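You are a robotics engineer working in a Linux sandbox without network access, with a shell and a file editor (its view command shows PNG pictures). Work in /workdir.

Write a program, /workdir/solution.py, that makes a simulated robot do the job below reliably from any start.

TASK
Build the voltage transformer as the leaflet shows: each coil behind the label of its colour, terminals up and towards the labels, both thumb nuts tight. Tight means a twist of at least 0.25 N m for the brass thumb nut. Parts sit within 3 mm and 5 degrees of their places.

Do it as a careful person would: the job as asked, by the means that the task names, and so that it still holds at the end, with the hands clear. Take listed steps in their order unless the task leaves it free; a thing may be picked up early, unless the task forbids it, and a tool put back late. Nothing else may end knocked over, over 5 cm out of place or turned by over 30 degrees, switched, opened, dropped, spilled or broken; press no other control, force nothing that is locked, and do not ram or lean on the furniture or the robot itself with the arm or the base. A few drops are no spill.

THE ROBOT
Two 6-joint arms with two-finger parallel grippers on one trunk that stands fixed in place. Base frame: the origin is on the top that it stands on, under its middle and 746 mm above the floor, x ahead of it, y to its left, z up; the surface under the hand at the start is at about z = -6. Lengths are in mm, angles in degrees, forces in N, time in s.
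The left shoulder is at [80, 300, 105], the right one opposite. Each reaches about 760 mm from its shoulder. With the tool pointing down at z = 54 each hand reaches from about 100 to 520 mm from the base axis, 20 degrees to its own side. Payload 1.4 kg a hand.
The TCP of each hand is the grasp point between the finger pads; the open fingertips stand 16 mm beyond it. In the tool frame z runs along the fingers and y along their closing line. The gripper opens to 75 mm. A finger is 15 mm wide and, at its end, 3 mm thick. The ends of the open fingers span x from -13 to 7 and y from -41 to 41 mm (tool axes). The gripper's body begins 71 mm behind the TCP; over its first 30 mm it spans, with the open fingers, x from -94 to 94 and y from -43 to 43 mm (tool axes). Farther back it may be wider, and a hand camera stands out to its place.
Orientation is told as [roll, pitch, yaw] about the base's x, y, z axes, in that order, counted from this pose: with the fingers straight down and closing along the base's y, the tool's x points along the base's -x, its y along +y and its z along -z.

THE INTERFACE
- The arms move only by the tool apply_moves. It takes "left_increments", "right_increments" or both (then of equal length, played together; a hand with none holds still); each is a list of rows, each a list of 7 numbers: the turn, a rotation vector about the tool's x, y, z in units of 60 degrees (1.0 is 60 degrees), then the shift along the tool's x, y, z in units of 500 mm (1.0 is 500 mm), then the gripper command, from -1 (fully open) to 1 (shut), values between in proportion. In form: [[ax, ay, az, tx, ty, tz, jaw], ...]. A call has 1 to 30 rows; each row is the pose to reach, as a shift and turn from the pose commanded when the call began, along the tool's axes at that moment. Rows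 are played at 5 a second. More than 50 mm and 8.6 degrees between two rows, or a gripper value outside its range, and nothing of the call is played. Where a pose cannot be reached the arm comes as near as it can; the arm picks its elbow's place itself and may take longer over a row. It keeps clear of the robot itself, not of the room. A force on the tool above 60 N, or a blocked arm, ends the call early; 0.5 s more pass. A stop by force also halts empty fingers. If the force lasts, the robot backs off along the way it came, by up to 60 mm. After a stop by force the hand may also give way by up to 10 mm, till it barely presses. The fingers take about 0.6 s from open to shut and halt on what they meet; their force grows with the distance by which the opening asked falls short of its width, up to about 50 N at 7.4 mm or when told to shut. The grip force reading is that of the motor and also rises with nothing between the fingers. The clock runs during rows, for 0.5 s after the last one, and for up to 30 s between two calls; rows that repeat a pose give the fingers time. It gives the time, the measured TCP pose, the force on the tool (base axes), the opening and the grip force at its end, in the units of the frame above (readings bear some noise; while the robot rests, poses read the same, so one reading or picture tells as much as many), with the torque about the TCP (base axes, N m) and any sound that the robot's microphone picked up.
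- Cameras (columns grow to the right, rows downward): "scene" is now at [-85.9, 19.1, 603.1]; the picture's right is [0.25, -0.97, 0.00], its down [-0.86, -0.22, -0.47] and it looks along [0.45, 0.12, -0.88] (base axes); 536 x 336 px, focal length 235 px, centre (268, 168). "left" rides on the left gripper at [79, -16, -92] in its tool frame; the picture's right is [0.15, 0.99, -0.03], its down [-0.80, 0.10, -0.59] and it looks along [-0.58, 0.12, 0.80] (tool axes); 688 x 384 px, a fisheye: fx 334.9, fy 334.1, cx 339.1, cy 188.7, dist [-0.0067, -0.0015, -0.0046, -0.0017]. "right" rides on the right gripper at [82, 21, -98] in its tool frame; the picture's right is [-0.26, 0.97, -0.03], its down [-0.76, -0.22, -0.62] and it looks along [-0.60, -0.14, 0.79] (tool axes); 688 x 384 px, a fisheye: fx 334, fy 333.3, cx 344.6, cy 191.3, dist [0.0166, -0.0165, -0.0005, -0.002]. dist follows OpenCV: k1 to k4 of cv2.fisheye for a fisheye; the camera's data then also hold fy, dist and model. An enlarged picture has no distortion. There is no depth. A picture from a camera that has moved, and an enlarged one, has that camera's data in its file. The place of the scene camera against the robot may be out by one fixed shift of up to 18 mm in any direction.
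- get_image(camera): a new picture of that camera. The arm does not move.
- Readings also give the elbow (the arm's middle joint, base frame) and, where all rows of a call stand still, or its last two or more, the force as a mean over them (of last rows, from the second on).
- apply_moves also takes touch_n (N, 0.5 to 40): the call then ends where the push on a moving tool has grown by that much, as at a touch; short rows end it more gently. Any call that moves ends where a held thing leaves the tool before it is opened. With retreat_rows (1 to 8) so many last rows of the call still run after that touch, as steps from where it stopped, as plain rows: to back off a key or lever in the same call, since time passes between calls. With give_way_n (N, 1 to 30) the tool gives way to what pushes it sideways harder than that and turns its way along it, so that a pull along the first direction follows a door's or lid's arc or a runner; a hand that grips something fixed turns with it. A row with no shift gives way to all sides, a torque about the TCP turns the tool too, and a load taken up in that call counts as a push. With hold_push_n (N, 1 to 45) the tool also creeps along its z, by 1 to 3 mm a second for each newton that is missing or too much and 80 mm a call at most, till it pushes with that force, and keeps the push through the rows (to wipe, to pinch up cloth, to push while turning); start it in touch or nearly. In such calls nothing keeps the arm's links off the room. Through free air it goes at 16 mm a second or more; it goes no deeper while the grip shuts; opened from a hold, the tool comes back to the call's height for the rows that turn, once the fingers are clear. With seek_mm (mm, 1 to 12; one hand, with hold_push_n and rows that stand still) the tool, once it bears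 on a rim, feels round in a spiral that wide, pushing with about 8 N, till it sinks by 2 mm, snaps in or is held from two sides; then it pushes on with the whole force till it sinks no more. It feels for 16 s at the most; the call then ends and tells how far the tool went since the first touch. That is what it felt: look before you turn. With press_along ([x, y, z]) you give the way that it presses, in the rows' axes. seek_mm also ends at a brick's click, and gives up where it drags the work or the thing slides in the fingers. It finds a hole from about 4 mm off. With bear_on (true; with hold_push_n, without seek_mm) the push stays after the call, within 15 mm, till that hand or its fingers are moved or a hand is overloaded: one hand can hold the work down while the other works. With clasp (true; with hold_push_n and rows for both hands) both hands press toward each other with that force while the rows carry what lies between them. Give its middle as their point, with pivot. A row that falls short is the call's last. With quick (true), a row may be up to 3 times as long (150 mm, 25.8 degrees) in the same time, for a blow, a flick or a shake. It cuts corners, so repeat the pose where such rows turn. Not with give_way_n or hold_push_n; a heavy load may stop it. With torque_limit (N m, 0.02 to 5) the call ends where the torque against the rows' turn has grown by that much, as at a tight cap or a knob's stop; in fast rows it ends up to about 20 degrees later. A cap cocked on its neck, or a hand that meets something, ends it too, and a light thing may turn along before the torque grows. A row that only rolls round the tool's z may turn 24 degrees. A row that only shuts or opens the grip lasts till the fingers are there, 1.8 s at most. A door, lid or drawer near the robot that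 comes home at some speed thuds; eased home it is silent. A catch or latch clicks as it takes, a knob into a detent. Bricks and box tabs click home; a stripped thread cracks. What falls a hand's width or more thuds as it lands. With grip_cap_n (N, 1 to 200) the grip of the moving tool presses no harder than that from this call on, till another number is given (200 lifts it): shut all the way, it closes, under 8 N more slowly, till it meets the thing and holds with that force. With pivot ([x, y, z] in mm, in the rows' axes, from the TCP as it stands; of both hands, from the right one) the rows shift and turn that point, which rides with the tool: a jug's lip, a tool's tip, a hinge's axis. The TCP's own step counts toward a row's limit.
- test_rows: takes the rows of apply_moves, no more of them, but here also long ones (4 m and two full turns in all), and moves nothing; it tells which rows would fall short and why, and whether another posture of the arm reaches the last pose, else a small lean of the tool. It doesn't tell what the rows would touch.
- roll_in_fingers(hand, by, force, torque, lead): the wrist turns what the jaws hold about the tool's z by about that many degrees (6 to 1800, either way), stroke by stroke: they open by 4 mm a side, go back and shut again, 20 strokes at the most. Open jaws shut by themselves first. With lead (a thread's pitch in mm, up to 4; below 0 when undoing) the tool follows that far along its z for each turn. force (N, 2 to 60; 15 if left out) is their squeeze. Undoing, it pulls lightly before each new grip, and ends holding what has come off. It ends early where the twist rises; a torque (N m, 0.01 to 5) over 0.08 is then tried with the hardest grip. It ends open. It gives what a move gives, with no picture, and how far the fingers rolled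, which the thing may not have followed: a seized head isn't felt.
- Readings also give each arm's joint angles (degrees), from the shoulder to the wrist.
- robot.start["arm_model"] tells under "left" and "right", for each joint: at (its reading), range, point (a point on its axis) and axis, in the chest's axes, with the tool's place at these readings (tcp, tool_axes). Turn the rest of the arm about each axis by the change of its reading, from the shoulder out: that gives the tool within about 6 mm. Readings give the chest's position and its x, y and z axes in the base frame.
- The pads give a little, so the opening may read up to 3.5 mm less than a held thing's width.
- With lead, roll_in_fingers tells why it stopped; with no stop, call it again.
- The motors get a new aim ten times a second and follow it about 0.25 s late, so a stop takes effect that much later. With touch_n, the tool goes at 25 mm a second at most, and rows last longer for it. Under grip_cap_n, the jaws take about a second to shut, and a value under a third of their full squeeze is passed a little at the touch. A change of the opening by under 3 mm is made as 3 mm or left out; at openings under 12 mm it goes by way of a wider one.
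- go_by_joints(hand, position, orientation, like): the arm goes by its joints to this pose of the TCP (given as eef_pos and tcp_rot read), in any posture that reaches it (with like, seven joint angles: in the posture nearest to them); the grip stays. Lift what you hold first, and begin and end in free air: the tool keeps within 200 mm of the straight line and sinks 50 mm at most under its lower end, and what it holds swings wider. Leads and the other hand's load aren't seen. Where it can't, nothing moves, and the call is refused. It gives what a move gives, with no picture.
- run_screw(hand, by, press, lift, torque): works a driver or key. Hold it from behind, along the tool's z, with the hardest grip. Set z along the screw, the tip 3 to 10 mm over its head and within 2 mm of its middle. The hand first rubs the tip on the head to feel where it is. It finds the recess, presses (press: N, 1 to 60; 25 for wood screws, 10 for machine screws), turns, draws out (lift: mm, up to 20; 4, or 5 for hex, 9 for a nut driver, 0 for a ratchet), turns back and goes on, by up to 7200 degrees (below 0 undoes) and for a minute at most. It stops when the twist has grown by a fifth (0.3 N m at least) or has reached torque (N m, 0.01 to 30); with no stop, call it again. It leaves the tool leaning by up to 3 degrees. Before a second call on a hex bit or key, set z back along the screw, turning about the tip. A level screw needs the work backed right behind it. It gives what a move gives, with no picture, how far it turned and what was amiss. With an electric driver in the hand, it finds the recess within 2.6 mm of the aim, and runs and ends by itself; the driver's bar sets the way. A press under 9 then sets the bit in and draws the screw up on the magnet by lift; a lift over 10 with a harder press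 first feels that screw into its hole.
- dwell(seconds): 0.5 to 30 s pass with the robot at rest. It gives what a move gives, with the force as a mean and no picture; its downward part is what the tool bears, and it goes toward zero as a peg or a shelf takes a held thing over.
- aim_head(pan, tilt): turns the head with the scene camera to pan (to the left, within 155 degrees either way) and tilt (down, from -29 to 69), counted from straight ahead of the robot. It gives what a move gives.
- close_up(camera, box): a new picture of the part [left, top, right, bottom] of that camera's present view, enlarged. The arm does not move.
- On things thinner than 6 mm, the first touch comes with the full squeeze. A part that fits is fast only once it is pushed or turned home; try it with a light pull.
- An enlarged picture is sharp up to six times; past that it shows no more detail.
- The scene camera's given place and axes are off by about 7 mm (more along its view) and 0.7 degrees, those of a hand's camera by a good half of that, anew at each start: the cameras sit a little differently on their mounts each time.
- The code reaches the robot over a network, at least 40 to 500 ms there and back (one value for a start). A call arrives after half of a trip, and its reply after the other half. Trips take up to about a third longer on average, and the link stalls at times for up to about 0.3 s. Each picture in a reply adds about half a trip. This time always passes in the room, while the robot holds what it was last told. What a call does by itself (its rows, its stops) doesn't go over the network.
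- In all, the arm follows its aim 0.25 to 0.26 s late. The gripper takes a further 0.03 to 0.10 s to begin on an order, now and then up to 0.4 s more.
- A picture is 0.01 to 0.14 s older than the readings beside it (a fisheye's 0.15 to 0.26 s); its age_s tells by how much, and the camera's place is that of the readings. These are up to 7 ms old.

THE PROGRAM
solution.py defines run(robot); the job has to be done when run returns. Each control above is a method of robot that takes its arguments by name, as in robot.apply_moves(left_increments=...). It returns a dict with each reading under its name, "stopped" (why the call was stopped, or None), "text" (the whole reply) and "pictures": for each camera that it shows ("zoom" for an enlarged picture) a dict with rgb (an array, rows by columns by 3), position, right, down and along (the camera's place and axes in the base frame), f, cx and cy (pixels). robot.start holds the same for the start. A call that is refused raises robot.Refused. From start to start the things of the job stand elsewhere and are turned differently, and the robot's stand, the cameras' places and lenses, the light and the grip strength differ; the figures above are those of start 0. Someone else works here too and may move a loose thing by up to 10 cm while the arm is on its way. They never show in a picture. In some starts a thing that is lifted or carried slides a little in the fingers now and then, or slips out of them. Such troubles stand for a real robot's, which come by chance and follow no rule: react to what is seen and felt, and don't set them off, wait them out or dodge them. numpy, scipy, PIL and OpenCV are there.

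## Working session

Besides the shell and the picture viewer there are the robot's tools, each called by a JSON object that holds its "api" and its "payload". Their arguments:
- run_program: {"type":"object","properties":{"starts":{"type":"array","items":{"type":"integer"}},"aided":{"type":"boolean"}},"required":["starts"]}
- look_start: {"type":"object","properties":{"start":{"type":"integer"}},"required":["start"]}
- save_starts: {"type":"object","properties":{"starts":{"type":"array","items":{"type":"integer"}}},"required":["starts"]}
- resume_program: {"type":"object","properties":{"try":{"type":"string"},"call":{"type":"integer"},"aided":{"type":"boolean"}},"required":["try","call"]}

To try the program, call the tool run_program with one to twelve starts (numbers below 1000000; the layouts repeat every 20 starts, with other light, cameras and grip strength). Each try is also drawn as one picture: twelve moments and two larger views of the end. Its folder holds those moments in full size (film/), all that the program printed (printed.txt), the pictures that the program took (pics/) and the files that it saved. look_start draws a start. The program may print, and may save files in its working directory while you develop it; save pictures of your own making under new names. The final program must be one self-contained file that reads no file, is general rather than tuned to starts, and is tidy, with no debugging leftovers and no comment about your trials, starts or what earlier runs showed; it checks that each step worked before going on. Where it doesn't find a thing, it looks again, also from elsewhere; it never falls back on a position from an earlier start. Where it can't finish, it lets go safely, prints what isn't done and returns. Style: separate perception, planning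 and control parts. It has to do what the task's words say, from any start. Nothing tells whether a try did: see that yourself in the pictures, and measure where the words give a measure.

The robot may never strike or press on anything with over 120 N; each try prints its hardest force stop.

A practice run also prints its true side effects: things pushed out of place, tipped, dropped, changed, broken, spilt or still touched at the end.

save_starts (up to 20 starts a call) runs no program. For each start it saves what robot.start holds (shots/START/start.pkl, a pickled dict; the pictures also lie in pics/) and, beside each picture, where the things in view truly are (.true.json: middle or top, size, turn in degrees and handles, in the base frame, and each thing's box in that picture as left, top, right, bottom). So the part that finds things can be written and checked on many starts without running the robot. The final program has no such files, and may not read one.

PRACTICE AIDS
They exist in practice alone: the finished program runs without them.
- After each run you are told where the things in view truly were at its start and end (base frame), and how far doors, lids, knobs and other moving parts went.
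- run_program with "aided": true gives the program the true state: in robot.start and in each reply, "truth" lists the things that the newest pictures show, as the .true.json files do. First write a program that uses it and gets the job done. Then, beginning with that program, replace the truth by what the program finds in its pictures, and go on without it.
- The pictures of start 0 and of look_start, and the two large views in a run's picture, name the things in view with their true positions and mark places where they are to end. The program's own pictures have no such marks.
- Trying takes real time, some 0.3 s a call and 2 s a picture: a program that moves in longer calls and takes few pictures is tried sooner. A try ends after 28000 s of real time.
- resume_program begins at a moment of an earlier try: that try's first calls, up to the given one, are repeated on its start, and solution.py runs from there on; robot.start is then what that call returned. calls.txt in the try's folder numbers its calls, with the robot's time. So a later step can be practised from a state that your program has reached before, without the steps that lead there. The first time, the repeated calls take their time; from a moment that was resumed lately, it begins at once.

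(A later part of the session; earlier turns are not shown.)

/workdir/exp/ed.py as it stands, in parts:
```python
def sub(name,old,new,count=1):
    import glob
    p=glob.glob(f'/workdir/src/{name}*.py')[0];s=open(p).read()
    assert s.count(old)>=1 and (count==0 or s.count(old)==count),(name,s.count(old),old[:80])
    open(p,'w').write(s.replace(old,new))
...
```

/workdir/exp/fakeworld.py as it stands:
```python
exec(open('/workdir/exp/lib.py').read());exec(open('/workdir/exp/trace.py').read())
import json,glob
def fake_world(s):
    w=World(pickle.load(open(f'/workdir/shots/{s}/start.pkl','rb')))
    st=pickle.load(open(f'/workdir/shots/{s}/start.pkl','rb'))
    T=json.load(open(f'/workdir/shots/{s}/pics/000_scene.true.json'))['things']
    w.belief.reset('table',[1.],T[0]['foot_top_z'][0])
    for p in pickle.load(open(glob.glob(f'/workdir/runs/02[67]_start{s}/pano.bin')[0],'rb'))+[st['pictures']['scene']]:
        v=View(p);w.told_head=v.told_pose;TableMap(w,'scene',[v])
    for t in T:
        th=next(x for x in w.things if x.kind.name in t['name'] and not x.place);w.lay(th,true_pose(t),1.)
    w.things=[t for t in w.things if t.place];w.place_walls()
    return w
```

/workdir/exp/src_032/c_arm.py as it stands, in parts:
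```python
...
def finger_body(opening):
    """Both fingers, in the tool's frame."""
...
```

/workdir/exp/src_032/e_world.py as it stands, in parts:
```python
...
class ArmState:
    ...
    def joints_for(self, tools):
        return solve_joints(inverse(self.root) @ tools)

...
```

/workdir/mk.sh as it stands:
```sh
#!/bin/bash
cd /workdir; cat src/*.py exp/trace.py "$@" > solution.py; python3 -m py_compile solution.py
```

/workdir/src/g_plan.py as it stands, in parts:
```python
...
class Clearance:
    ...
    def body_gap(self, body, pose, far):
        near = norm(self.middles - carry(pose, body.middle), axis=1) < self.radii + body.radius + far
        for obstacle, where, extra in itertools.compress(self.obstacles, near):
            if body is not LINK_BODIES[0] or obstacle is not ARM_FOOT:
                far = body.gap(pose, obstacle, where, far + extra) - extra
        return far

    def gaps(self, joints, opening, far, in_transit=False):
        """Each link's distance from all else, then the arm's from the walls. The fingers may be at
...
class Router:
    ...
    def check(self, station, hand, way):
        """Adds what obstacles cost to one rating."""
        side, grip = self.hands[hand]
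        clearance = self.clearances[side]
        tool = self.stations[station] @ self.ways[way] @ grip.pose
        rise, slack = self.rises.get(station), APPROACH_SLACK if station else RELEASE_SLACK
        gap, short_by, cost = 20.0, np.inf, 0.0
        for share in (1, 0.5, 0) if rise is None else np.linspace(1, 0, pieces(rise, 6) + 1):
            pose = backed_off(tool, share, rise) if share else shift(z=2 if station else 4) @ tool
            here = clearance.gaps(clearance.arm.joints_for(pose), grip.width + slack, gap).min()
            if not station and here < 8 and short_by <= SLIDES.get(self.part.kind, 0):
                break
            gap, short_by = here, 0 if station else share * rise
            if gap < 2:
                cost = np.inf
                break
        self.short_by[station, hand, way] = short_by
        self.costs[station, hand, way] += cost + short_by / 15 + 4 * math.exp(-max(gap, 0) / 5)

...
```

```bash
cd /workdir && cat src/d_vision.py src/e_world.py
```

```text
# ======================================================================================
# Perception: fitting a shape to the edges in a picture
# ======================================================================================

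# Each colour as ranges of log(red / green) and log(blue / green).
COLOURS = {
    "green": ((-3.0, -0.2), (-3.0, -0.08)),
    "red": ((0.62, 4.0), (-0.7, 0.5)),
    "blue": ((-3.0, -0.2), (0.28, 3.0)),
    "buff": ((-0.12, 0.3), (-0.48, -0.08)),
    "brass": ((-0.14, 0.55), (-3.0, -0.42)),
    "brown": ((0.16, 0.7), (-0.75, -0.06)),
    "grey": ((-0.24, 0.16), (-0.14, 0.22)),
    "paper": ((-0.24, 0.2), (-0.3, 0.2)),
}


def has_colour(rgb, *names):
    red, green, blue = np.moveaxis(np.log(rgb + 8), -1, 0)
    return np.any([(reds[0] < red - green) & (red - green < reds[1])
                   & (blues[0] < blue - green) & (blue - green < blues[1])
                   for reds, blues in map(COLOURS.get, names)], axis=0)


def camera_pose(picture):
    left, _, right = np.linalg.svd(
        np.column_stack([picture["right"], picture["down"], picture["along"]]))
    pose = shift(*picture["position"])
    pose[:3, :3] = left @ right
    return pose


class View:
    """A picture. Points and poses are given in the camera's frame."""

    def __init__(self, picture):
        self.rgb = np.asarray(picture["rgb"], np.float32)
        self.focal = picture["f"]
        self.fisheye = picture["dist"] if picture.get("model") == "fisheye" else None
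        self.centre = np.array([picture["cx"], picture["cy"]]) - 0.5
        self.size = np.array(self.rgb.shape[1::-1])
        self.told_pose = camera_pose(picture)
        self.smooth = cv2.GaussianBlur(self.rgb, (0, 0), 0.7)

    def project(self, points):
        if self.fisheye is None:
            return self.focal * points[..., :2] / np.maximum(points[..., 2:], 1.0) + self.centre
        angle = np.arctan2(norm(points[..., :2], axis=-1, keepdims=True), points[..., 2:]).clip(0, 1.4)
        angle *= np.polyval([*self.fisheye[::-1], 1], angle ** 2)
        return self.focal * angle * unit(points[..., :2]) + self.centre

    def holds(self, pixels, border=2):
        return ((pixels >= border) & (pixels <= self.size - 1 - border)).all(axis=-1)

    @staticmethod
    def sample(image, pixels):
        return cv2.remap(image, pixels.astype(np.float32), None, cv2.INTER_LINEAR,
                         borderMode=cv2.BORDER_REPLICATE)

    def covered(self, screens):
        """The pixels behind the screens, each of which is (body, pose, margin)."""
        mask = np.zeros(self.rgb.shape[:2], np.uint8)
        for body, pose, margin in screens:
            for solid in body.solids:
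                points = carry(pose, solid.corners)[:, None] + margin * np.array([X, Y, -X, -Y])
                points = points[points[..., 2] > 10]
                if len(points):
                    cv2.fillConvexPoly(mask, cv2.convexHull(self.project(points).astype(np.int32)), 1)
        return mask

    def edge_field(self, scale):
        """In the shrunk picture: each edge's doubled angle as a vector of length up to one."""
        small = cv2.resize(self.rgb, None, fx=scale, fy=scale, interpolation=cv2.INTER_AREA)
        small = 100 * np.log(cv2.GaussianBlur(small, (0, 0), 0.8) + 60)
        dx, dy = (cv2.Sobel(small, cv2.CV_32F, *order, scale=0.125) for order in ((1, 0), (0, 1)))
        xx, yy, xy = (dx * dx).sum(axis=2), (dy * dy).sum(axis=2), (dx * dy).sum(axis=2)
        return np.dstack([xx - yy, 2 * xy]) / (xx + yy + 9.0)[..., None]

    def edges_across(self, pixels, normals, reach):
        """Along each normal: the offsets of the colour steps there, and their strengths."""
        offsets = np.arange(-reach - 2, reach + 3)
        spots = pixels[:, None] + offsets[None, :, None] * normals[:, None]
        along = (normals[:, ::-1] * (1, -1))[:, None]
        profile = np.mean([self.sample(self.smooth, spots + k * along) for k in (-3, -1.5, 0, 1.5, 3)],
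                          axis=0)
        slope = norm(profile[:, 2:] - profile[:, :-2], axis=2) / 2
        before, here, after = slope[:, :-2], slope[:, 1:-1], slope[:, 2:]
        floor = np.clip(3.5 * np.percentile(slope, 15), 1.2, 3.5)
        peak = (here > before) & (here >= after) & (here > floor)
        peak &= here > 0.3 * cv2.dilate(here, np.ones((1, 7), np.uint8))
        fine = 0.5 * (before - after) / np.minimum(before - 2 * here + after, -1e-6)
        return offsets[2:-2] + np.where(peak, fine, 0.0), np.where(peak, here, 0.0)


@dataclass
class Fit:
    pose: np.ndarray  # of the thing, in the camera's frame
    information: np.ndarray  # inverse covariance of a twist of that pose, by the picture alone
    support: float  # share of the expected edge points that were found
    count: int  # number of edge points expected


class Tracker:
    """Fits one shape to one view without distortion, in which screens may hide it."""

    def __init__(self, view, shape, screens=()):
        self.view, self.shape, self.screens = view, shape, screens

    def unhidden(self, points):
        free = (points[:, 2] > 20) & self.view.holds(self.view.project(points), 4)
        rays = unit(points)
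        for body, pose, margin in self.screens:
            near = free & (norm(np.cross(rays, carry(pose, body.middle)), axis=1)
                           < body.radius + 2 * margin)
            if near.any():
                back = inverse(pose)
                local = carry(back, points[near])
                free[near] = ~np.any([solid.hides(local, back[:3, 3], margin)
                                      for solid in body.solids], axis=0)
        return free

    def expect(self, pose):
        """The pixels of the edge points in sight, their normals, their spread in pixels and how
        they move along their normals with a twist of the pose."""
        local, directions, blurs = self.shape.seen_from(inverse(pose)[:3, 3])
        keep = self.unhidden(carry(pose, local))
        local, directions, blurs = local[keep], directions[keep] @ pose[:3, :3].T, blurs[keep]
        points = carry(pose, local)
        pixels = self.view.project(points)
        tangents = self.view.project(points + directions) - pixels
        zoom = self.view.focal / points[:, 2]
        normals = unit(tangents)[:, ::-1] * (1, -1)
        pull = np.c_[normals, -(normals * points[:, :2]).sum(axis=1) / points[:, 2]]
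        pull = zoom[:, None] * pull @ pose[:3, :3]
        slopes = np.c_[np.radians(np.cross(local, pull)), pull]
        spread = np.hypot(0.4, zoom * np.hypot(0.06, blurs))
        keep = norm(tangents, axis=1) > 0.25 * zoom
        return pixels[keep], normals[keep], spread[keep], slopes[keep]

    def search(self, poses, reach, keep=3):
        """Slides each pose across the picture by up to reach mm; gives the best matches."""
        middle = self.shape.edges[:, :3].mean(axis=0)
        zoom = self.view.focal / carry(poses[0], middle)[2]
        scale = min(1.0, 1 / (0.45 * self.shape.step * zoom))
        span = math.ceil(reach * zoom * scale)
        edge_field = np.pad(self.view.edge_field(scale), ((span + 1,) * 2, (span + 1,) * 2, (0, 0)))
        found = []
        for pose in poses:
            pixels, normals, _, _ = self.expect(pose)
            if len(pixels) < 12:
                continue
            cells = np.round((pixels + 0.5) * scale - 0.5).astype(int) + 1
            low, high = cells.min(axis=0), cells.max(axis=0) + 1
            pattern = np.zeros((*(high - low)[::-1], 2), np.float32)
            doubled = np.c_[normals[:, 0] ** 2 - normals[:, 1] ** 2, 2 * normals.prod(axis=1)]
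            np.add.at(pattern, tuple((cells - low).T[::-1]), doubled)
            window = edge_field[low[1]:high[1] + 2 * span, low[0]:high[0] + 2 * span]
            _, score, _, spot = cv2.minMaxLoc(cv2.matchTemplate(window, pattern, cv2.TM_CCORR))
            slide = (np.array(spot) - span) / scale * carry(pose, middle)[2] / self.view.focal
            found.append((score / (len(pixels) + 10), shift(*slide) @ pose))
        return [pose for _, pose in sorted(found, key=lambda item: -item[0])[:keep]]

    def refine(self, pose, expected, covariance, widths=(2.0, 1.4, 1.0, 0.6, 0.3, 0.15, 0, 0)):
        """Draws the pose onto the nearest edges, from widths (mm) away, held by what is expected."""
        prior = np.linalg.inv(covariance)
        fit = Fit(pose, np.zeros((6, 6)), 0.0, 0)
        for width in widths:
            pixels, normals, spread, slopes = self.expect(pose)
            if len(pixels) < 12:
                return Fit(pose, np.zeros((6, 6)), 0.0, len(pixels))
            spread = np.hypot(spread, width * self.view.focal / norm(pose[:3, 3]))
            offsets, strengths = self.view.edges_across(
                pixels, normals, int(3 + 2.5 * np.percentile(spread, 80)))
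            worth = strengths / (strengths + 6.0)
            away = to_twist(inverse(expected) @ pose)
            change, rows = np.zeros(6), np.arange(len(pixels))
            for _ in range(4):
                misses = (offsets - (slopes @ change)[:, None]) / spread[:, None]
                merit = worth / (1 + misses ** 2 / 4) ** 2
                best = merit.argmax(axis=1)
                weighted = slopes.T * merit[rows, best] / spread ** 2 / 4
                information = weighted @ slopes
                change = np.linalg.solve(information + prior,
                                         weighted @ offsets[rows, best] - prior @ away)
            pose = pose @ from_twist(change)
            hits = (strengths[rows, best] > 0) & (np.abs(misses[rows, best]) < 2.2)
            fit = Fit(pose, information, hits.mean(), len(pixels))
        return fit

    def colour_share(self, pose, colour):
        """How much of the shape's unhidden area has this colour."""
        points = carry(pose, self.shape.seen_from(inverse(pose)[:3, 3])[0])
        middle = carry(pose, self.shape.edges[:, :3].mean(axis=0))
        points = np.linspace(points, middle * points[:, 2:] / middle[2], 7)[1:4].reshape(-1, 3)
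        pixels = self.view.project(points[self.unhidden(points)])
        if not len(pixels):
            return 0.0
        return has_colour(self.view.sample(self.view.smooth, pixels[None]), colour).mean()

    def coloured(self, pose, spots, colours):
        """For each spot of the shape: 1 if it has one of the colours, -1 if not, 0 if hidden."""
        spots = np.array(spots)
        points, eye = carry(pose, spots), inverse(pose)[:3, 3]
        lifted = spots + 1.5 * Z
        seen = self.unhidden(points) & ~np.any([solid.hides(lifted, eye, 0)
                                                for solid in self.shape.solids], axis=0)
        rgb = self.view.sample(self.view.smooth, self.view.project(points)[None])[0]
        return seen * np.where(has_colour(rgb, *colours), 1, -1)


# ======================================================================================
# Perception: what is known of the table, the things and the robot's own errors
# ======================================================================================

class Belief:
    """A Kalman filter over named groups of numbers, corrected by measured poses."""

    def __init__(self):
        self.slots, self.mean, self.covariance = {}, np.zeros(0), np.zeros((0, 0))

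    def __getitem__(self, name):
        return self.mean[self.slots[name]]

    def reset(self, name, spread, mean=0.0):
        if name not in self.slots:
            self.slots[name] = len(self.mean) + np.arange(len(spread))
            self.mean = np.pad(self.mean, (0, len(spread)))
            self.covariance = np.pad(self.covariance, (0, len(spread)))
        self.fade(name, spread, 0.0)
        self.mean[self.slots[name]] = mean

    def fade(self, name, spread, kept):
        slots = self.slots[name]
        self.mean[slots] *= kept
        self.covariance[slots] *= kept
        self.covariance[:, slots] *= kept
        self.loosen(name, math.sqrt(1 - kept ** 2) * np.array(spread))

    def loosen(self, name, spread):
        self.covariance[self.slots[name], self.slots[name]] += np.square(spread)

    def slopes(self, predict):
        """How the predicted pose twists with each number."""
        back, step = inverse(predict()), 1e-3
        changes = []
        for slot in range(len(self.mean)):
            self.mean[slot] += step
            changes.append(back @ predict())
            self.mean[slot] -= step
        changes = np.array(changes) / step
        return np.c_[np.degrees(changes[:, (2, 0, 1), (1, 2, 0)]), changes[:, :3, 3]].T

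    def doubt(self, predict):
        """The covariance of a twist of the predicted pose."""
        slopes = self.slopes(predict)
        return slopes @ self.covariance @ slopes.T

    def correct(self, predict, measured, noise, gate=60.0):
        """Takes in a measured pose, unless it is too unlikely."""
        slopes, before = self.slopes(predict), self.mean
        weight = np.linalg.inv(slopes @ self.covariance @ slopes.T + noise)
        miss = to_twist(inverse(predict()) @ measured)
        trace("miss", miss, miss @ weight @ miss)
        if miss @ weight @ miss > gate:
            return False
        gain = self.covariance @ slopes.T @ weight
        for _ in range(3):
            miss = to_twist(inverse(predict()) @ measured)
            self.mean = before + gain @ (miss + slopes @ (self.mean - before))
        kept = np.eye(len(before)) - gain @ slopes
        self.covariance = kept @ self.covariance @ kept.T + gain @ noise @ gain.T
        return True


@dataclass(eq=False)
class Thing:
    kind: Kind
    place: str = None  # "table", "core", "left", "right", or None while that isn't known
    local: np.ndarray = None  # its pose in that place's frame
    tumbled: bool = False  # whether it last lay on another face than its bottom
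    loose: bool = False  # whether it isn't known how it sits in the fingers
    last_seen: np.ndarray = None  # its pose when it was lost
    shape: Shape = field(init=False)  # the core's grows with the parts on it

    def __post_init__(self):
        self.shape = self.kind.shape


def weight_on(joints):
    """Roughly how hard the arm's own weight turns each joint."""
    upper, fore, hand = np.radians(np.moveaxis(np.cumsum(joints[..., 1:4], axis=-1), -1, 0))
    swing = np.radians(joints[..., 4])
    wrist = -np.sin(hand) * (0.4 + 0.6 * np.cos(swing))
    elbow = np.cos(fore - 0.24) + 0.3 * wrist
    return np.stack([0 * swing, elbow + 1.5 * np.sin(upper), elbow, wrist,
                     -np.sin(swing) * np.cos(hand), 0 * swing], axis=-1)


class ArmState:
    """Where an arm truly is, given what its motors read and the errors learnt so far."""

    WANDER = (0.2, 0.25, 0.25, 0.4, 0.35, 0.3)

    def __init__(self, side, belief, start):
        self.side, self.belief = side, belief
        self.told_mount = inverse(read_tool(start, side)) @ camera_pose(start["pictures"][side])
        self.palm = palm_body(self.told_mount)
        belief.reset((side, "root"), (0.5, 0.8, 0.3, 7, 3, 4), (0, -0.7, 0, 0, 0, 2))
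        belief.reset((side, "offsets"), (0.8, 0.8, 1.2, 3.0, 2.0, 2.5))
        belief.reset((side, "flex"), [0.5] * 6, 0.4)
        belief.reset((side, "play"), [0.2] * 6, (0.12, 0.3, 0, 0, 0.15, 0))
        belief.reset((side, "wander"), self.WANDER)
        belief.reset((side, "mount"), (0.5, 0.5, 0.5, 3, 3, 6))
        self.motors, self.trailing = read_joints(start, side), 0.0
        self.take(start)

    def take(self, reading):
        motors = solve_joints(shift(*-arm_root(self.side)) @ read_tool(reading, self.side))
        moved = norm(motors - self.motors)
        if moved > 0.05:
            self.belief.fade((self.side, "wander"), self.WANDER, 0.95 * math.exp(-moved / 60))
        self.trailing = np.clip(self.trailing - (motors[0] - self.motors[0]) / 0.2, -1, 1)
        self.motors = motors
        self.opening = reading[self.side + "_grip_width"]

    def error(self, joints):
        offsets, flex, play, wander = (self.belief[self.side, name]
                                       for name in ("offsets", "flex", "play", "wander"))
        weight = weight_on(joints)
        flank = np.tanh(weight / 0.08)
        flank[..., 0] = self.trailing
        return offsets + flex * weight + play * flank + wander

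    def motors_for(self, joints):
        return joints - self.error(joints - self.error(joints - self.error(joints)))

    def joints_for(self, tools):
        return solve_joints(inverse(self.root) @ tools)

    @property
    def root(self):
        return shift(*arm_root(self.side)) @ from_twist(self.belief[self.side, "root"])

    @property
    def joints(self):
        return self.motors + self.error(self.motors)

    @property
    def tool(self):
        return self.root @ link_poses(self.joints)[-1]

    @property
    def mount(self):
        return self.told_mount @ from_twist(self.belief[self.side, "mount"])

    def bodies(self, joints, opening):
        """Upper arm, forearm, wrist, palm and fingers, each with its pose."""
        poses = self.root @ link_poses(joints)
        return list(zip([*LINK_BODIES, self.palm, finger_body(round(opening))], [*poses, poses[-1]]))


class World:
    """All that is known, in a frame near the base frame in which the table is level."""

    def __init__(self, start):
        self.belief = Belief()
        self.belief.reset("table", [8.0], -5.0)
        self.belief.reset("head", (0.6, 0.6, 0.6, 5, 5, 9))
        self.belief.reset("mast", (7, 7, 7))
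        self.told_head = camera_pose(start["pictures"]["scene"])
        self.arms = {side: ArmState(side, self.belief, start) for side in SIDES}
        self.things = [Thing(kind) for kind in (LEAFLET, CORE, RED_COIL, BLUE_COIL, COLLAR, COLLAR,
                                                NUT, NUT, BAR, YOKE)]
        self.leaflet, self.core = self.things[:2]
        self.red_side = 0  # below zero: the red label is at the core's -x end
        self.table_outline = np.array([arm_root(side)[:2] + (x, 0) for side in SIDES for x in both(40)])
        self.walls = []  # each as (direction, distance)

    def take(self, reading):
        for arm in self.arms.values():
            arm.take(reading)

    @property
    def table_height(self):
        return self.belief["table"][0]

    def camera(self, name):
        if name in self.arms:
            return self.arms[name].tool @ self.arms[name].mount
        return shift(*self.belief["mast"]) @ self.told_head @ from_twist(self.belief["head"])

    def on_table(self, x, y, yaw):
        return shift(x, y, self.table_height) @ turn(yaw * Z)

    def frame(self, thing):
        if thing.place == "table":
            return shift(z=self.table_height) @ from_twist(self.belief[thing])
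        return self.pose(self.core) if thing.place == "core" else self.arms[thing.place].tool

    def pose(self, thing):
        return self.frame(thing) @ thing.local

    def put(self, thing, place, pose):
        thing.place = place
        thing.local = inverse(self.frame(thing)) @ pose

    def lay(self, thing, pose, spread, flat=True):
        """Notes that the thing lies on the table at about that pose: flat, or propped on something."""
        loose = 0.0 if flat else spread
        self.belief.reset(thing, (loose, loose, spread, spread, spread, loose), (0, 0, 0, *pose[:2, 3], 0))
        self.put(thing, "table", thing.shape.levelled(pose, self.table_height) if flat else pose)
        thing.tumbled = pose[2, 2] < 0.7

    def off_seat(self, part, seat):
        """The twist from a seat on the core to the part."""
        return to_twist(inverse(self.pose(self.core) @ seat) @ self.pose(part))

    def lose(self, thing):
        thing.last_seen, thing.place = self.pose(thing), None

    def fasten(self, part, seat):
        """Makes a seated part one with the core, within the play that it has there."""
        pose = part.shape.levelled(part.local, seat[2, 3])
        pose[:2, 3] = np.clip(pose[:2, 3], seat[:2, 3] - SEAT_PLAY, seat[:2, 3] + SEAT_PLAY)
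        self.core.shape = self.core.shape.joined(part.shape, pose)
        self.things.remove(part)

    def held_by(self, side):
        return next((thing for thing in self.things if thing.place == side), None)

    def lying(self):
        return [thing for thing in self.things if thing.place == "table"]

    def lost(self):
        return [thing for thing in self.things if not thing.place]

    def widen_table(self, points):
        points = np.vstack([self.table_outline, points])
        self.table_outline = points[ConvexHull(points).vertices]

    def overhang(self, points):
        """How far each point lies outside the table's outline."""
        along = unit(np.roll(self.table_outline, -1, axis=0) - self.table_outline)
        outward = along[:, ::-1] * (1, -1)
        return (points[..., :2] @ outward.T - (self.table_outline * outward).sum(axis=1)).max(axis=-1)

    def place_walls(self):
        """The table stands in a corner: of a wall behind the leaflet and a cabinet to its right."""
        if self.walls or not self.leaflet.place:
            return
        angle = cv2.minAreaRect(self.table_outline.astype(np.float32))[2]
        angle += 90 * round((heading(self.pose(self.leaflet)[:3, 0]) - angle) / 90)
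        self.walls = [(direction, (self.table_outline @ direction[:2]).max() + 25)
                      for direction in turn(angle * Z)[:3, :2].T]

    def wall_gap(self, bodies):
        return min((distance - direction @ pose[:3, 3] - (body.points @ (direction @ pose[:3, :3])).max()
                    for direction, distance in self.walls for body, pose in bodies), default=np.inf)

    def fixtures(self):
        return [(MAST, np.eye(4)), (HEAD, np.eye(4))] + [(ARM_FOOT, shift(*arm_root(side))) for side in SIDES]
```

```bash
cd /workdir && cat src/f_eyes.py; cat exp/trace.py exp/faults.py exp/log.sh exp/ed.py
```

```text
# ======================================================================================
# Perception: finding and following things with the three cameras
# ======================================================================================

class TableMap:
    """The table top as one camera sees it, drawn from above."""

    CELL = 3.0

    def __init__(self, world, camera, views):
        self.world, self.views = world, views
        self.eye = world.camera(camera)
        xs, ys = np.meshgrid(np.arange(-300, 1000, self.CELL), np.arange(-900, 900, self.CELL))
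        self.points = np.dstack([xs, ys, np.full(xs.shape, world.table_height)])
        self.pixels = [view.project(carry(inverse(self.eye), self.points)) for view in views]
        self.rgb = self.gather([view.smooth for view in views])
        self.green = has_colour(cv2.blur(self.rgb, (3, 3)), "green")
        solid = cv2.erode(self.green.astype(np.uint8), np.ones((7, 7), np.uint8))
        for outline in cv2.findContours(solid, cv2.RETR_EXTERNAL, cv2.CHAIN_APPROX_SIMPLE)[0]:
            if cv2.contourArea(outline) * self.CELL ** 2 > 8000:
                corners = cv2.approxPolyDP(cv2.convexHull(outline), 2, True)[:, 0]
                world.widen_table(self.points[corners[:, 1], corners[:, 0], :2])
        self.on_table = world.overhang(self.points) < 10

    def gather(self, images):
        result = np.zeros(self.points.shape[:2] + images[0].shape[2:], images[0].dtype)
        for view, pixels, image in zip(self.views, self.pixels, images):
            inside = view.holds(pixels, -0.6)
            result[inside] = view.sample(image, pixels)[inside]
        return result

    def patches(self, kind, screens, keep=4):
        """The likeliest places of the kind, by patches of its colour and size amid the green."""
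        free = (self.gather([1 - view.covered(screens) for view in self.views]) > 0) & self.on_table
        mask = (has_colour(self.rgb, kind.colour) & free).astype(np.uint8)
        size = kind.shape.body.high - kind.shape.body.low
        mask = cv2.morphologyEx(mask, cv2.MORPH_OPEN, np.ones((2, 2), np.uint8))
        grown = cv2.dilate(mask, np.ones((7, 7), np.uint8))
        count, labels, _, middles = cv2.connectedComponentsWithStats(grown)
        area, rim, green = (np.bincount(labels[cells], minlength=count) for cells in
                            (mask > 0, free & (mask == 0), free & (mask == 0) & self.green))
        share = (area + 1e-3) * self.CELL ** 2 / (size[0] * size[1])
        merit = np.minimum(share, 1.5 / share) * (0.2 + green / (rim + 1))
        places = []
        for label in np.argsort(-merit)[:keep]:
            if merit[label] > 0.1:
                point = self.points[0, 0] + self.CELL * np.r_[middles[label], 0]
                sight = self.eye[:3, 3] - point
                places.append((point + sight * min(0.7 * size[2], 30) / sight[2])[:2])
        return places


def leaflet_places(world, view, eye, screens, keep=8):
    """The likeliest poses of the leaflet: a printed board that is lighter than all around it."""
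    shade = np.log(view.smooth.min(axis=2) + 20)
    light = cv2.morphologyEx(shade, cv2.MORPH_CLOSE, np.ones((7, 7)))
    layers = np.dstack([light, cv2.blur(light - shade, (21, 21))])
    layers[view.covered(screens) > 0] = np.nan
    layers = np.pad(layers, ((1, 1), (1, 1), (0, 0)), constant_values=np.nan)
    edges = BLANK_LEAFLET.edges[::4]
    inward = np.cross(edges[:, 6:9], edges[:, 3:6])
    spots = np.mgrid[0:1000:16, -800:800:16, 0:1].reshape(3, -1).T
    spots = spots[world.overhang(spots) < 60]
    found = []
    for yaw in range(0, 360, 4):
        pose = inverse(eye) @ world.on_table(0, 0, yaw)
        outer, inner, middle = (view.sample(layers, 1 + view.project(
            carry(pose, edges[:, :3] + depth * inward) + (spots @ eye[:3, :3])[:, None]).clip(-1, view.size))
            for depth in (-18, 18, 80))
        merit = (np.nansum(np.clip((inner - outer)[..., 0] - 0.1, -0.3, 0.4), axis=1)
                 + np.nansum(np.clip(10 * middle[..., 1] - 0.4, -0.3, 0.1), axis=1))
        found.append((merit.max(), world.on_table(*spots[merit.argmax(), :2], yaw)))
    return [pose for _, pose in sorted(found, key=lambda item: -item[0])[:keep]]


class Eyes:
    """Takes pictures and brings the world's knowledge up to date with them."""

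    SURE = 0.75  # the share of a shape's edges that leaves no doubt
    PLAY_IN_HAND = (1.0, 3.0, 1.0, 2.0, 0.7, 2.0)  # spreads of a twist in the tool's frame
    PLAY_ON_CORE = (1.5, 1.5, 2.0, 0.8, 0.8, 3.0)  # and in the core's
    NUDGE = (0, 0, 0.1, 0.15, 0.15, 0)  # and of the core itself, each time that it is worked on

    def __init__(self, robot, world):
        self.robot, self.world, self.head = robot, world, None
        self.lenses = {name: View(picture) for name, picture in robot.start["pictures"].items()}

    def aim_head(self, pan, tilt):
        if (pan, tilt) != self.head:
            self.head = pan, tilt
            self.robot.aim_head(pan=float(pan), tilt=float(tilt))
            self.world.take(self.robot.dwell(seconds=0.5))
        return self.picture("scene")

    def survey_table(self):
        """Looks all round for the table's edges."""
        for pan in range(-150, 151, 60):
            TableMap(self.world, "scene", [self.aim_head(pan, 50)])

    def picture(self, camera, box=None):
        if box is None:
            view = View(self.robot.get_image(camera=camera)["pictures"][camera])
        else:
            box = [int(edge) for edge in box]
            view = View(self.robot.close_up(camera=camera, box=box)["pictures"]["zoom"])
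        if camera == "scene":
            self.world.told_head = view.told_pose
        return view

    def close_up(self, camera, points, margin):
        """An enlarged view of points given in the camera's frame, or None if they are out of it."""
        lens = self.lenses[camera]
        points = points[lens.holds(lens.project(points)) & (unit(points)[:, 2] > 0.65)]
        if len(points) < 12:
            return None
        pixels = lens.project(points[:, None] + margin * np.array([X, Y, -X, -Y])).reshape(-1, 2)
        low, high = pixels.min(axis=0), pixels.max(axis=0)
        half = np.maximum(high - low, lens.size / 6) / 2
        corners = np.clip((low + high) / 2 + [-half, half], 0, lens.size)
        return self.picture(camera, corners.ravel())

    def screens(self, camera, but=None):
        """What may hide a thing from the camera."""
        world = self.world
        screens = [(body, pose, 4.0) for body, pose in world.fixtures() if body is not HEAD]
        for side, arm in world.arms.items():
            bodies = arm.bodies(arm.joints, arm.opening)
            screens += ([(*bodies[0], 5.0), (*bodies[-1], 1.5)] if side == camera
                        else [(body, pose, 5.0) for body, pose in bodies])
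        screens += [(thing.shape.body, world.pose(thing), 6.0 if thing.kind is LEAFLET else 1.0)
                    for thing in world.things if thing.place and thing is not but]
        back = inverse(world.camera(camera))
        return [(body, back @ pose, margin) for body, pose, margin in screens]

    def match(self, tracker, expected, covariance, turns=(np.zeros(3),)):
        """The best fit near the expected pose; turns are rotation vectors to try about it."""
        spread = np.sqrt(np.diag(covariance))
        fits = [tracker.refine(expected, expected, covariance)] if spread[3:].max() < 5 else []
        if not fits or fits[0].support < self.SURE:
            sight = unit(expected[:3, 3])
            depth = math.sqrt(sight @ expected[:3, :3] @ covariance[3:, 3:] @ expected[:3, :3].T @ sight)
            middle = shift(*tracker.shape.edges[:, :3].mean(axis=0))
            starts = [shift(*(k * depth * sight)) @ expected @ middle @ turn(vector) @ inverse(middle)
                      for k in ((-1.5, 0, 1.5) if depth > 0.015 * norm(expected[:3, 3]) else (0,))
                      for vector in turns]
            fits += [tracker.refine(pose, expected, covariance, (3, 2, 2, 1.4, 1, 0.6, 0.3, 0.15, 0, 0))
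                     for pose in tracker.search(starts, 4 + 3 * spread[3:].max())]
        return max(fits, key=lambda fit: fit.support, default=Fit(expected, np.zeros((6, 6)), 0.0, 0))

    @staticmethod
    def enough(thing, camera):
        """The share of its edges that has to be found of a thing that is where it is expected."""
        return 0.7 if camera in SIDES and thing.kind is not CORE else 0.52

    def believe(self, predict, fit, roughness=1.0):
        floor = roughness * np.repeat([0.15, 0.1 + norm(fit.pose[:3, 3]) / 800], 3)
        noise = 2 * np.linalg.inv(fit.information + 1e-4 * np.eye(6)) + np.diag(floor ** 2)
        return self.world.belief.correct(predict, fit.pose, noise)

    def seen_by(self, camera, thing):
        return lambda: inverse(self.world.camera(camera)) @ self.world.pose(thing)

    def measure_mount(self, side):
        """Learns how the hand's camera sits, from its view of the open fingers."""
        arm, shape = self.world.arms[side], fingertip_shape()

        def predict():
            return inverse(arm.mount)

        view = self.close_up(side, carry(predict(), shape.edges[:, :3]), 12)
        fit = self.match(Tracker(view, shape), predict(), self.world.belief.doubt(predict))
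        return fit.support > 0.65 and self.believe(predict, fit)

    def in_sight(self, thing, camera):
        """The thing's edge points that the camera should see, in its frame."""
        pose = self.seen_by(camera, thing)()
        edges = carry(pose, thing.shape.seen_from(inverse(pose)[:3, 3])[0])
        tracker = Tracker(self.lenses[camera], thing.shape, self.screens(camera, thing))
        return edges[tracker.unhidden(edges) & (unit(edges)[:, 2] > 0.65)]

    def follow(self, thing, camera, view=None):
        """Measures a thing that stands on the table. None: hidden; False: not where it was."""
        edges = self.in_sight(thing, camera)
        if len(edges) < 40:
            return None
        predict = self.seen_by(camera, thing)
        covariance = self.world.belief.doubt(predict) + np.diag([0.3, 0.3, 0.3, 1, 1, 1])
        spread = np.sqrt(np.diag(covariance))
        view = view or self.close_up(camera, edges, 6 + 3 * spread[3:].max())
        tracker = Tracker(view, thing.shape, self.screens(camera, thing))
        yaws = spread[2] * np.array([-1.5, 0, 1.5] if spread[2] > 1.2 else [0])
        fit = self.match(tracker, predict(), covariance, np.outer(yaws, Z))
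        trace("follow", thing, camera, view, fit, tracker.screens, predict())
        if fit.count < 35:
            return None
        if fit.support < self.enough(thing, camera) or not self.believe(predict, fit):
            return False
        if thing.kind is CORE:
            red, blue = (tracker.coloured(fit.pose, LABEL_SPOTS, [colour]) for colour in ("red", "blue"))
            self.world.red_side += np.sign(np.array(LABEL_SPOTS)[:, 0]) @ (red - blue)
        return True

    def inspect(self, part, camera, view=None, play=1.0):
        """Measures a part in a hand or on the core. None: hidden; False: not there."""
        edges = self.in_sight(part, camera)
        if len(edges) < 25:
            return None
        spread = play * np.array(self.PLAY_ON_CORE if part.place == "core" else self.PLAY_IN_HAND)
        axes = np.kron(np.eye(2), part.local[:3, :3].T)
        loosest = spread[:3].argmax()
        turns = np.outer(spread[loosest] * np.arange(-4, 5), axes[:3, loosest])
        tracker = Tracker(view or self.close_up(camera, edges, 12), part.shape, self.screens(camera, part))
        expected = self.seen_by(camera, part)()
        covariance = axes @ np.diag(spread ** 2) @ axes.T
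        fit = self.match(tracker, expected, covariance, turns)
        for pose in [shift(*depth * unit(fit.pose[:3, 3])) @ fit.pose for depth in both(3)]:
            rival = tracker.refine(pose, expected, covariance, (0.6, 0.3, 0.15, 0, 0))
            if rival.support > fit.support + 0.02:
                fit = rival
        trace("inspect", part, camera, tracker.view, fit, tracker.screens, expected)
        if fit.support < self.enough(part, camera) or fit.count < 20:
            return False
        self.world.put(part, part.place, self.world.camera(camera) @ fit.pose)
        return True

    def compare(self, part, camera):
        """Measures the core and a part on it or over it in one picture."""
        core = self.world.core
        view = self.close_up(camera, np.vstack([self.in_sight(thing, camera) for thing in (part, core)]), 8)
        if view is None:
            return None
        self.world.belief.loosen(core, self.NUDGE)
        return self.follow(core, camera, view) and self.inspect(part, camera, view)

    def right_way_round(self, tracker, kind, pose, up):
        """Of the poses with the same outline, the one that the marks bear out, or None."""
        ways = [pose @ turn(yaw * Z) for yaw in np.arange(0, 360, 360 / kind.lookalikes)]
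        if up @ pose[:3, 2] < 0.7:
            ways += [way @ shift(z=COIL_HEIGHT) @ turn(180 * X) for way in ways]
        votes = [tracker.coloured(way, kind.marks, kind.mark_colours).mean() for way in ways]
        trace("votes", votes)
        return ways[np.argmax(votes)] if max(votes) >= sorted(votes)[-2] + 0.5 else None

    def identify(self, thing, camera, guesses, reach, flat=True):
        """Looks closely for a thing at about the guessed poses."""
        world, kind, eye = self.world, thing.kind, self.world.camera(camera)
        guesses = [inverse(eye) @ pose for pose in guesses]
        view = self.close_up(camera, np.vstack([carry(pose, thing.shape.body.points[::7]) for pose in guesses]), reach)
        if view is None:
            return False
        tracker = Tracker(view, thing.shape, self.screens(camera, thing))
        covariance = np.diag([1, 1, 10, 30, 30, 15] if flat else [10, 10, 10, 30, 30, 30]) ** 2.0
        widths = max(1.0, thing.shape.step / 3) * np.array([3, 3, 2, 2, 1.4, 1, 0.6, 0.3, 0.15, 0, 0])
        starts, fits = tracker.search(guesses, reach, 4 if flat else 14), []
        if kind is LEAFLET:
            blank = Tracker(view, BLANK_LEAFLET, tracker.screens)
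            starts += [blank.refine(pose, pose, covariance, widths).pose for pose in blank.search(guesses, reach, 8)]
        for pose in starts:
            pose[:3, 3] *= 1 + (world.table_height - thing.shape.bottom(eye @ pose)) / (eye[2, :3] @ pose[:3, 3])
            fits.append(tracker.refine(pose, pose, covariance, widths))
        fit = max(fits, key=lambda fit: (fit.support - 0.5) * fit.count, default=None)
        if fit is None:
            return False
        trace("identify", thing, camera, view, fit, tracker.screens, fit.pose)
        whole = len(thing.shape.seen_from(inverse(fit.pose)[:3, 3])[0])
        if (fit.support < kind.clarity or fit.support * fit.count < (0.2 if kind is LEAFLET else 0.4) * whole
                or tracker.colour_share(fit.pose, kind.colour) < 0.25):
            return False
        if kind.marks:
            pose = self.right_way_round(tracker, kind, fit.pose, eye[2, :3])
            if pose is None:
                return False
            fit = tracker.refine(pose, pose, covariance)
        pose = eye @ fit.pose
        if not flat:
            off = to_twist(inverse(pose) @ thing.shape.levelled(pose, world.table_height))
            flat = norm(off[:3]) < 4 and norm(off[3:]) < 2 + norm(fit.pose[:3, 3]) / 60
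            trace("lies", kind.name, flat, off, pose[2, :3])
        world.lay(thing, pose, 30.0, flat)
        if not self.believe(self.seen_by(camera, thing), fit, 12 if kind is LEAFLET else 1):
            world.lose(thing)
        return thing.place is not None

    def identify_at(self, thing, camera, place, fallen):
        """Looks closely for a thing at a place on the table: upright, or lying anyhow if fallen."""
        kind, radius = thing.kind, thing.shape.body.radius
        poses = [turn(yaw * Z) for yaw in np.arange(0, 360 / kind.lookalikes, 360 / radius)]
        if fallen:
            poses += [turn(yaw * Z) @ rest for rest in kind.rests[1:3] for yaw in np.arange(0, 360, 360 / radius)]
            poses += [turn(15 * axis) @ pose for pose in poses for axis in (X, Y, -X, -Y)]
        guesses = [self.world.on_table(*place, 0) @ shift(z=-thing.shape.bottom(pose)) @ pose for pose in poses]
        return self.identify(thing, camera, guesses, 10 + 0.4 * radius, not fallen)

    def search(self, camera, fallen=False):
        """Looks for all lost things in the camera's present view."""
        world = self.world
        whole = self.picture(camera)
        half = whole.size // 2
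        views = [whole] if camera in SIDES else [self.picture(camera, [*(half * at), *(half * at + half)])
                                                 for at in itertools.product((0, 1), repeat=2)]
        table = TableMap(world, camera, views)
        for thing in world.lost():
            screens = self.screens(camera)
            if thing.kind is LEAFLET:
                self.identify(thing, camera, leaflet_places(world, whole, table.eye, screens), 25)
            elif thing.kind is not YOKE or world.core.place:
                for place in table.patches(thing.kind, screens):
                    if self.identify_at(thing, camera, place, fallen and thing is not world.core):
                        break

    def blind_spots(self, thing, count=6):
        """Where a hand's camera should look for a lost thing: where it was, then where the head can't see."""
        world = self.world
        known = [world.pose(other)[:3, 3] for other in world.lying()] or [300 * X]
        start = np.mean(known, axis=0) if thing.last_seen is None else thing.last_seen[:3, 3]
        start = np.r_[start[:2], world.table_height + 15]
        spots = np.mgrid[-100:820:30, -660:661:30, 0:1].reshape(3, -1).T + start * Z
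        tracker = Tracker(self.lenses["scene"], None, self.screens("scene"))
        spots = spots[~tracker.unhidden(carry(inverse(world.camera("scene")), spots))]
        spots = np.vstack([start, spots[free_radius(world, thing, spots[:, :2]) > 8]])
        return spread_out(spots, -norm(spots - start, axis=1), 130, count)


# ---- development only ----
import pickle, time, os
np.set_printoptions(precision=2,suppress=True,linewidth=200,legacy="1.25")
_N=[0];_T0=time.time();_DIR=['.']
def trace(tag,*a):
    if tag in('follow','inspect','identify'):
        thing,camera,view,fit,screens,expected=a
        _N[0]+=1
        tr=Tracker(view,thing.shape,screens)
        print(f'  [{_N[0]}] {tag} {thing.kind.name} {camera} sup {fit.support:.2f} n {fit.count} col {tr.colour_share(fit.pose,thing.kind.colour):.2f} d',to_twist(inverse(expected)@fit.pose))
        im=view.rgb.astype(np.uint8)[...,::-1].copy()
        for u,v in tr.expect(fit.pose)[0]: cv2.circle(im,(int(u*16),int(v*16)),18,(255,0,255),-1,cv2.LINE_AA,4)
        cv2.putText(im,f'{_N[0]} {tag} {thing.kind.name} {fit.support:.2f}',(4,40),0,.7,(0,255,255),2)
        cv2.imwrite(f'{_DIR[0]}/v{_N[0]:03d}.jpg',im,[1,80])
    elif tag=='miss': print('      miss',a[0],'chi %.0f'%a[1])
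    elif tag=='votes': print('      votes',np.array(a[0]))
    else: print(f'{time.time()-_T0:.0f}s',tag,*a)

import io, base64, zlib
class _Counted:
    def __init__(s,r): s._r=r; s.start=r.start; s.Refused=r.Refused
    def __getattr__(s,n):
        f=getattr(s._r,n)
        def g(**k):
            _CALLS[0]+=1
            r=f(**k)
            if n=='apply_moves':
                odd=[l for l in r['text'].split('\n') if not l.startswith(('time_s','left_','right_','chest','head','pictures','truth','truly','left joints allow','right joints allow','hardest press','stops so far'))]
                if odd: print('NOTE',_CALLS[0],' | '.join(odd)[:400])
            return r
        return g
_CALLS=[0]
def _names():
    d={k:v for k,v in globals().items() if isinstance(v,(type,Kind,Body)) and getattr(v,'__module__','')==Kind.__module__}
    d.update({k+'.shape':v.shape for k,v in list(d.items()) if isinstance(v,Kind)})
    return d
def checkpoint(f,name,*extra):
    ids={id(v):k for k,v in _names().items()}; ids[id(f.robot)]='robot'
    class P(pickle.Pickler):
        def persistent_id(s,o):
            if isinstance(o,np.ndarray) and o.ndim==3 and o.size>100000: return 'big'
            return ids.get(id(o))
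    b=io.BytesIO();P(b,0+1).dump((f,*extra))
    open(f'cp_{_CALLS[0]:03d}_{name}.bin','wb').write(base64.b64encode(zlib.compress(b.getvalue())))
def restore(robot,blob):
    d=_names();d['robot']=robot;d['big']=None
    class U(pickle.Unpickler):
        def persistent_load(s,k): return d[k]
    return U(io.BytesIO(zlib.decompress(base64.b64decode(blob)))).load()
def quiet(): print(' '*2600+'.')
_run=run
def run(robot):
    try: _run(_Counted(robot))
    except Exception:
        import traceback; traceback.print_exc(file=__import__('sys').stdout); quiet(); print('EXCEPTION')
    else: quiet()

_PLANS={215:[('pick',RED_COIL,25,(0,-65,0)),('pick',NUT,15,(0,-70,0))],
 150:[('hover',COLLAR),('pick',YOKE,30,(55,0,0)),('core',BAR)],
 204:[('hover',RED_COIL),('hover',NUT)],
 206:[('hover',YOKE),('hover',BAR),('core',NUT)],
 296:[('pick',k,100,(8,-15,0)) for k in (COLLAR,RED_COIL,BLUE_COIL,YOKE,BAR,NUT,NUT)],
 180:[('pick',k,100,(-15,-20,0)) for k in (COLLAR,RED_COIL,BLUE_COIL,YOKE,BAR,NUT,NUT)],
 281:[('pick',BLUE_COIL,45,(55,0,0)),('pick',NUT,40,(70,0,0))]}
_plan=[]
def _due(when,kind):
    for f in _plan:
        if f[:2]==(when,kind): _plan.remove(f);print('FAULT',when,kind.name);return f
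def _truth(s,part):
    print('TRUTH',[(t['centre'],t['yaw'],t['foot_top_z']) for t in s.robot.get_image(camera='scene')['truth'] if part.kind.name in t['name']])
def _drop(s,part):
    arm=s.arms[part.place];arm.open(75);_truth(s,part);s.world.lose(part);s.trying=[];raise Setback('dropped on purpose')
_pick,_over,_fit=Fitter.pick,Fitter.bring_over,Fitter.fit
def pick(s,part,hold):
    _pick(s,part,hold);f=_due('pick',part.kind)
    if f:
        arm=s.arms[hold.side];arm.glide(shift(z=f[2])@arm.state.tool)
        T=[arm.state.tool@turn(k*np.array(f[3])) for k in (1,-1)]
        try: arm.glide(max(T,key=lambda t:min(room_at(arm.state,t),Clearance(s.world,arm.side).gaps(arm.state.joints_for(t),75,30,True)[1:].min())))
        except NoPath: print('FAULT no tilt')
        _drop(s,part)
def bring_over(s,part,seat):
    _over(s,part,seat)
    if _due('hover',part.kind): _drop(s,part)
def fit(s,part,seat):
    if _due('core',part.kind): s.world.lay(s.world.core,shift(40,30)@s.world.pose(s.world.core),1.)
    _fit(s,part,seat)
Fitter.pick,Fitter.bring_over,Fitter.fit=pick,bring_over,fit
_plain=_run
def _run(robot):
    _plan[:]=_PLANS.get(round(robot.start['truth'][0]['centre'][0]),[]);_plain(robot)
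grep -E "$2" /workdir/runs/$1/printed.txt | sed "s/  */ /g; s/\[ /[/g; s/array//g" | cut -c1-${3:-150} | head -${4:-40}
def sub(name,old,new,count=1):
    import glob
    p=glob.glob(f'/workdir/src/{name}*.py')[0];s=open(p).read()
    assert s.count(old)>=1 and (count==0 or s.count(old)==count),(name,s.count(old),old[:80])
    open(p,'w').write(s.replace(old,new))
def between(name,start,end,new):
    import glob
    p=glob.glob(f'/workdir/src/{name}*.py')[0];s=open(p).read()
    assert s.count(start)==1,(name,s.count(start),start)
    a=s.index(start);b=len(s) if end is None else s.index(end,a+len(start))
    open(p,'w').write(s[:a]+new+s[b:])
```

```bash
cd /workdir && python3 - <<'E'
import sys; sys.path.insert(0,'exp')
from ed import *
sub('g_', """            here = clearance.gaps(clearance.arm.joints_for(pose), grip.width + slack, gap).min()
""", """            here = clearance.gaps(clearance.arm.joints_for(pose), grip.width + slack, gap).min()
            if rise is not None:
                here = clearance.body_gap(finger_body(round(grip.width - 3)), pose, here)
""")
E
./mk.sh && cat exp/offline_route.py && (time OMP_NUM_THREADS=1 python3 exp/offline_route.py 0 1 2>&1 | cut -c1-200 | tail -30)
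```

```text
exec(open('/workdir/exp/fakeworld.py').read())
def trace(tag,name,cost,n,r): o.append('%s %.1f'%(name[:3]+name[-2:],cost)+''.join(' %s%d%s'%(a[0][0].upper(),a[2],'/%d'%a[5] if a[5] else '') for a in r[::2])+(' drop%d'%r[-1][4] if r[-1][4] else ''))
for s in sys.argv[1:]:
    w=fake_world(s);o=[];t=time.time()
    for side,a in w.arms.items():
        tool=a.tool
        if a.palm.gap(tool, LEAFLET.shape.body, w.pose(w.leaflet), 50) < 50:
            along = w.pose(w.leaflet)[:3, 0]
            a.motors=a.motors_for(a.joints_for(shift(*110 * along * np.sign(along @ (arm_root(side) - tool[:3, 3]))) @ tool))
        F=folded_posture(w,side)
        if F is not FOLDED[0]: o.append('fold %s %s'%(side,F[:2]))
        if plan_path(w,side,F,75) is None: o.append('NOFOLD'+side)
        a.motors=F
    while distance_from_arms(w.pose(w.core))>CORE_REACH:
        d=next(plan_drags(w,w.core,[]));o.append('HAUL %s %s %s'%(d[0],w.arms[d[0]].joints_for(d[1]).round().astype(int),d[2].round()));w.lay(w.core,shift(*d[2])@w.pose(w.core),1.)
    for step in STEPS:
      for kind,x,z in sorted(step,key=lambda i:-min(norm(carry(w.pose(w.core),(i[1],0,0))-arm_root(sd)) for sd in SIDES)):
        p=next((p for p in w.things if p.kind is kind),None)
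        if p is None: continue
        seat=shift(x,0,z)
        for k in range(4):
            r=Router(w,p,seat,[]).next_hold(lambda h:True)
            if r: break
            d=next(plan_drags(w,p,[]),None)
            if d is None: o.append('NONE '+kind.name);break
            o.append('DRAG %s %s'%(d[0],w.arms[d[0]].joints_for(d[1]).round().astype(int)));w.lay(p,shift(*d[2]*.9)@w.pose(p),1.)
        w.put(p,'core',w.pose(w.core)@seat)
        if kind is NUT:
            k=plan_stroke(w,p,seat,[]);o.append('NOSTROKE' if k is None else 'st %s%d %d'%(k[0][0],angle_between(k[1][:3,0],Z)-89.5,2*k[2]))
        w.fasten(p,seat)
    print(s,'%.0fs'%(time.time()-t),re.sub(' +',' ','|'.join(o)),flush=True)
0 6s colar 2.5 L30 drop23|colar 2.2 L36 drop18|bluil 1.2 L12 L24|redil 3.8 R24 drop34|yokke 1.0 L18|claar 2.7 L18|thuut 1.6 L24|st l30 144|thuut 1.6 L18|st l18 144
1 5s colar 2.0 L42 drop12|colar 3.5 R30 drop23|redil 1.2 L18 L30|bluil 3.9 L42 drop11|yokke 2.5 R12|claar 2.4 R24|thuut 1.7 L30|st r12 132|thuut 1.9 R30|st r18 96
real	0m11.616s
user	0m11.509s
sys	0m0.092s
```

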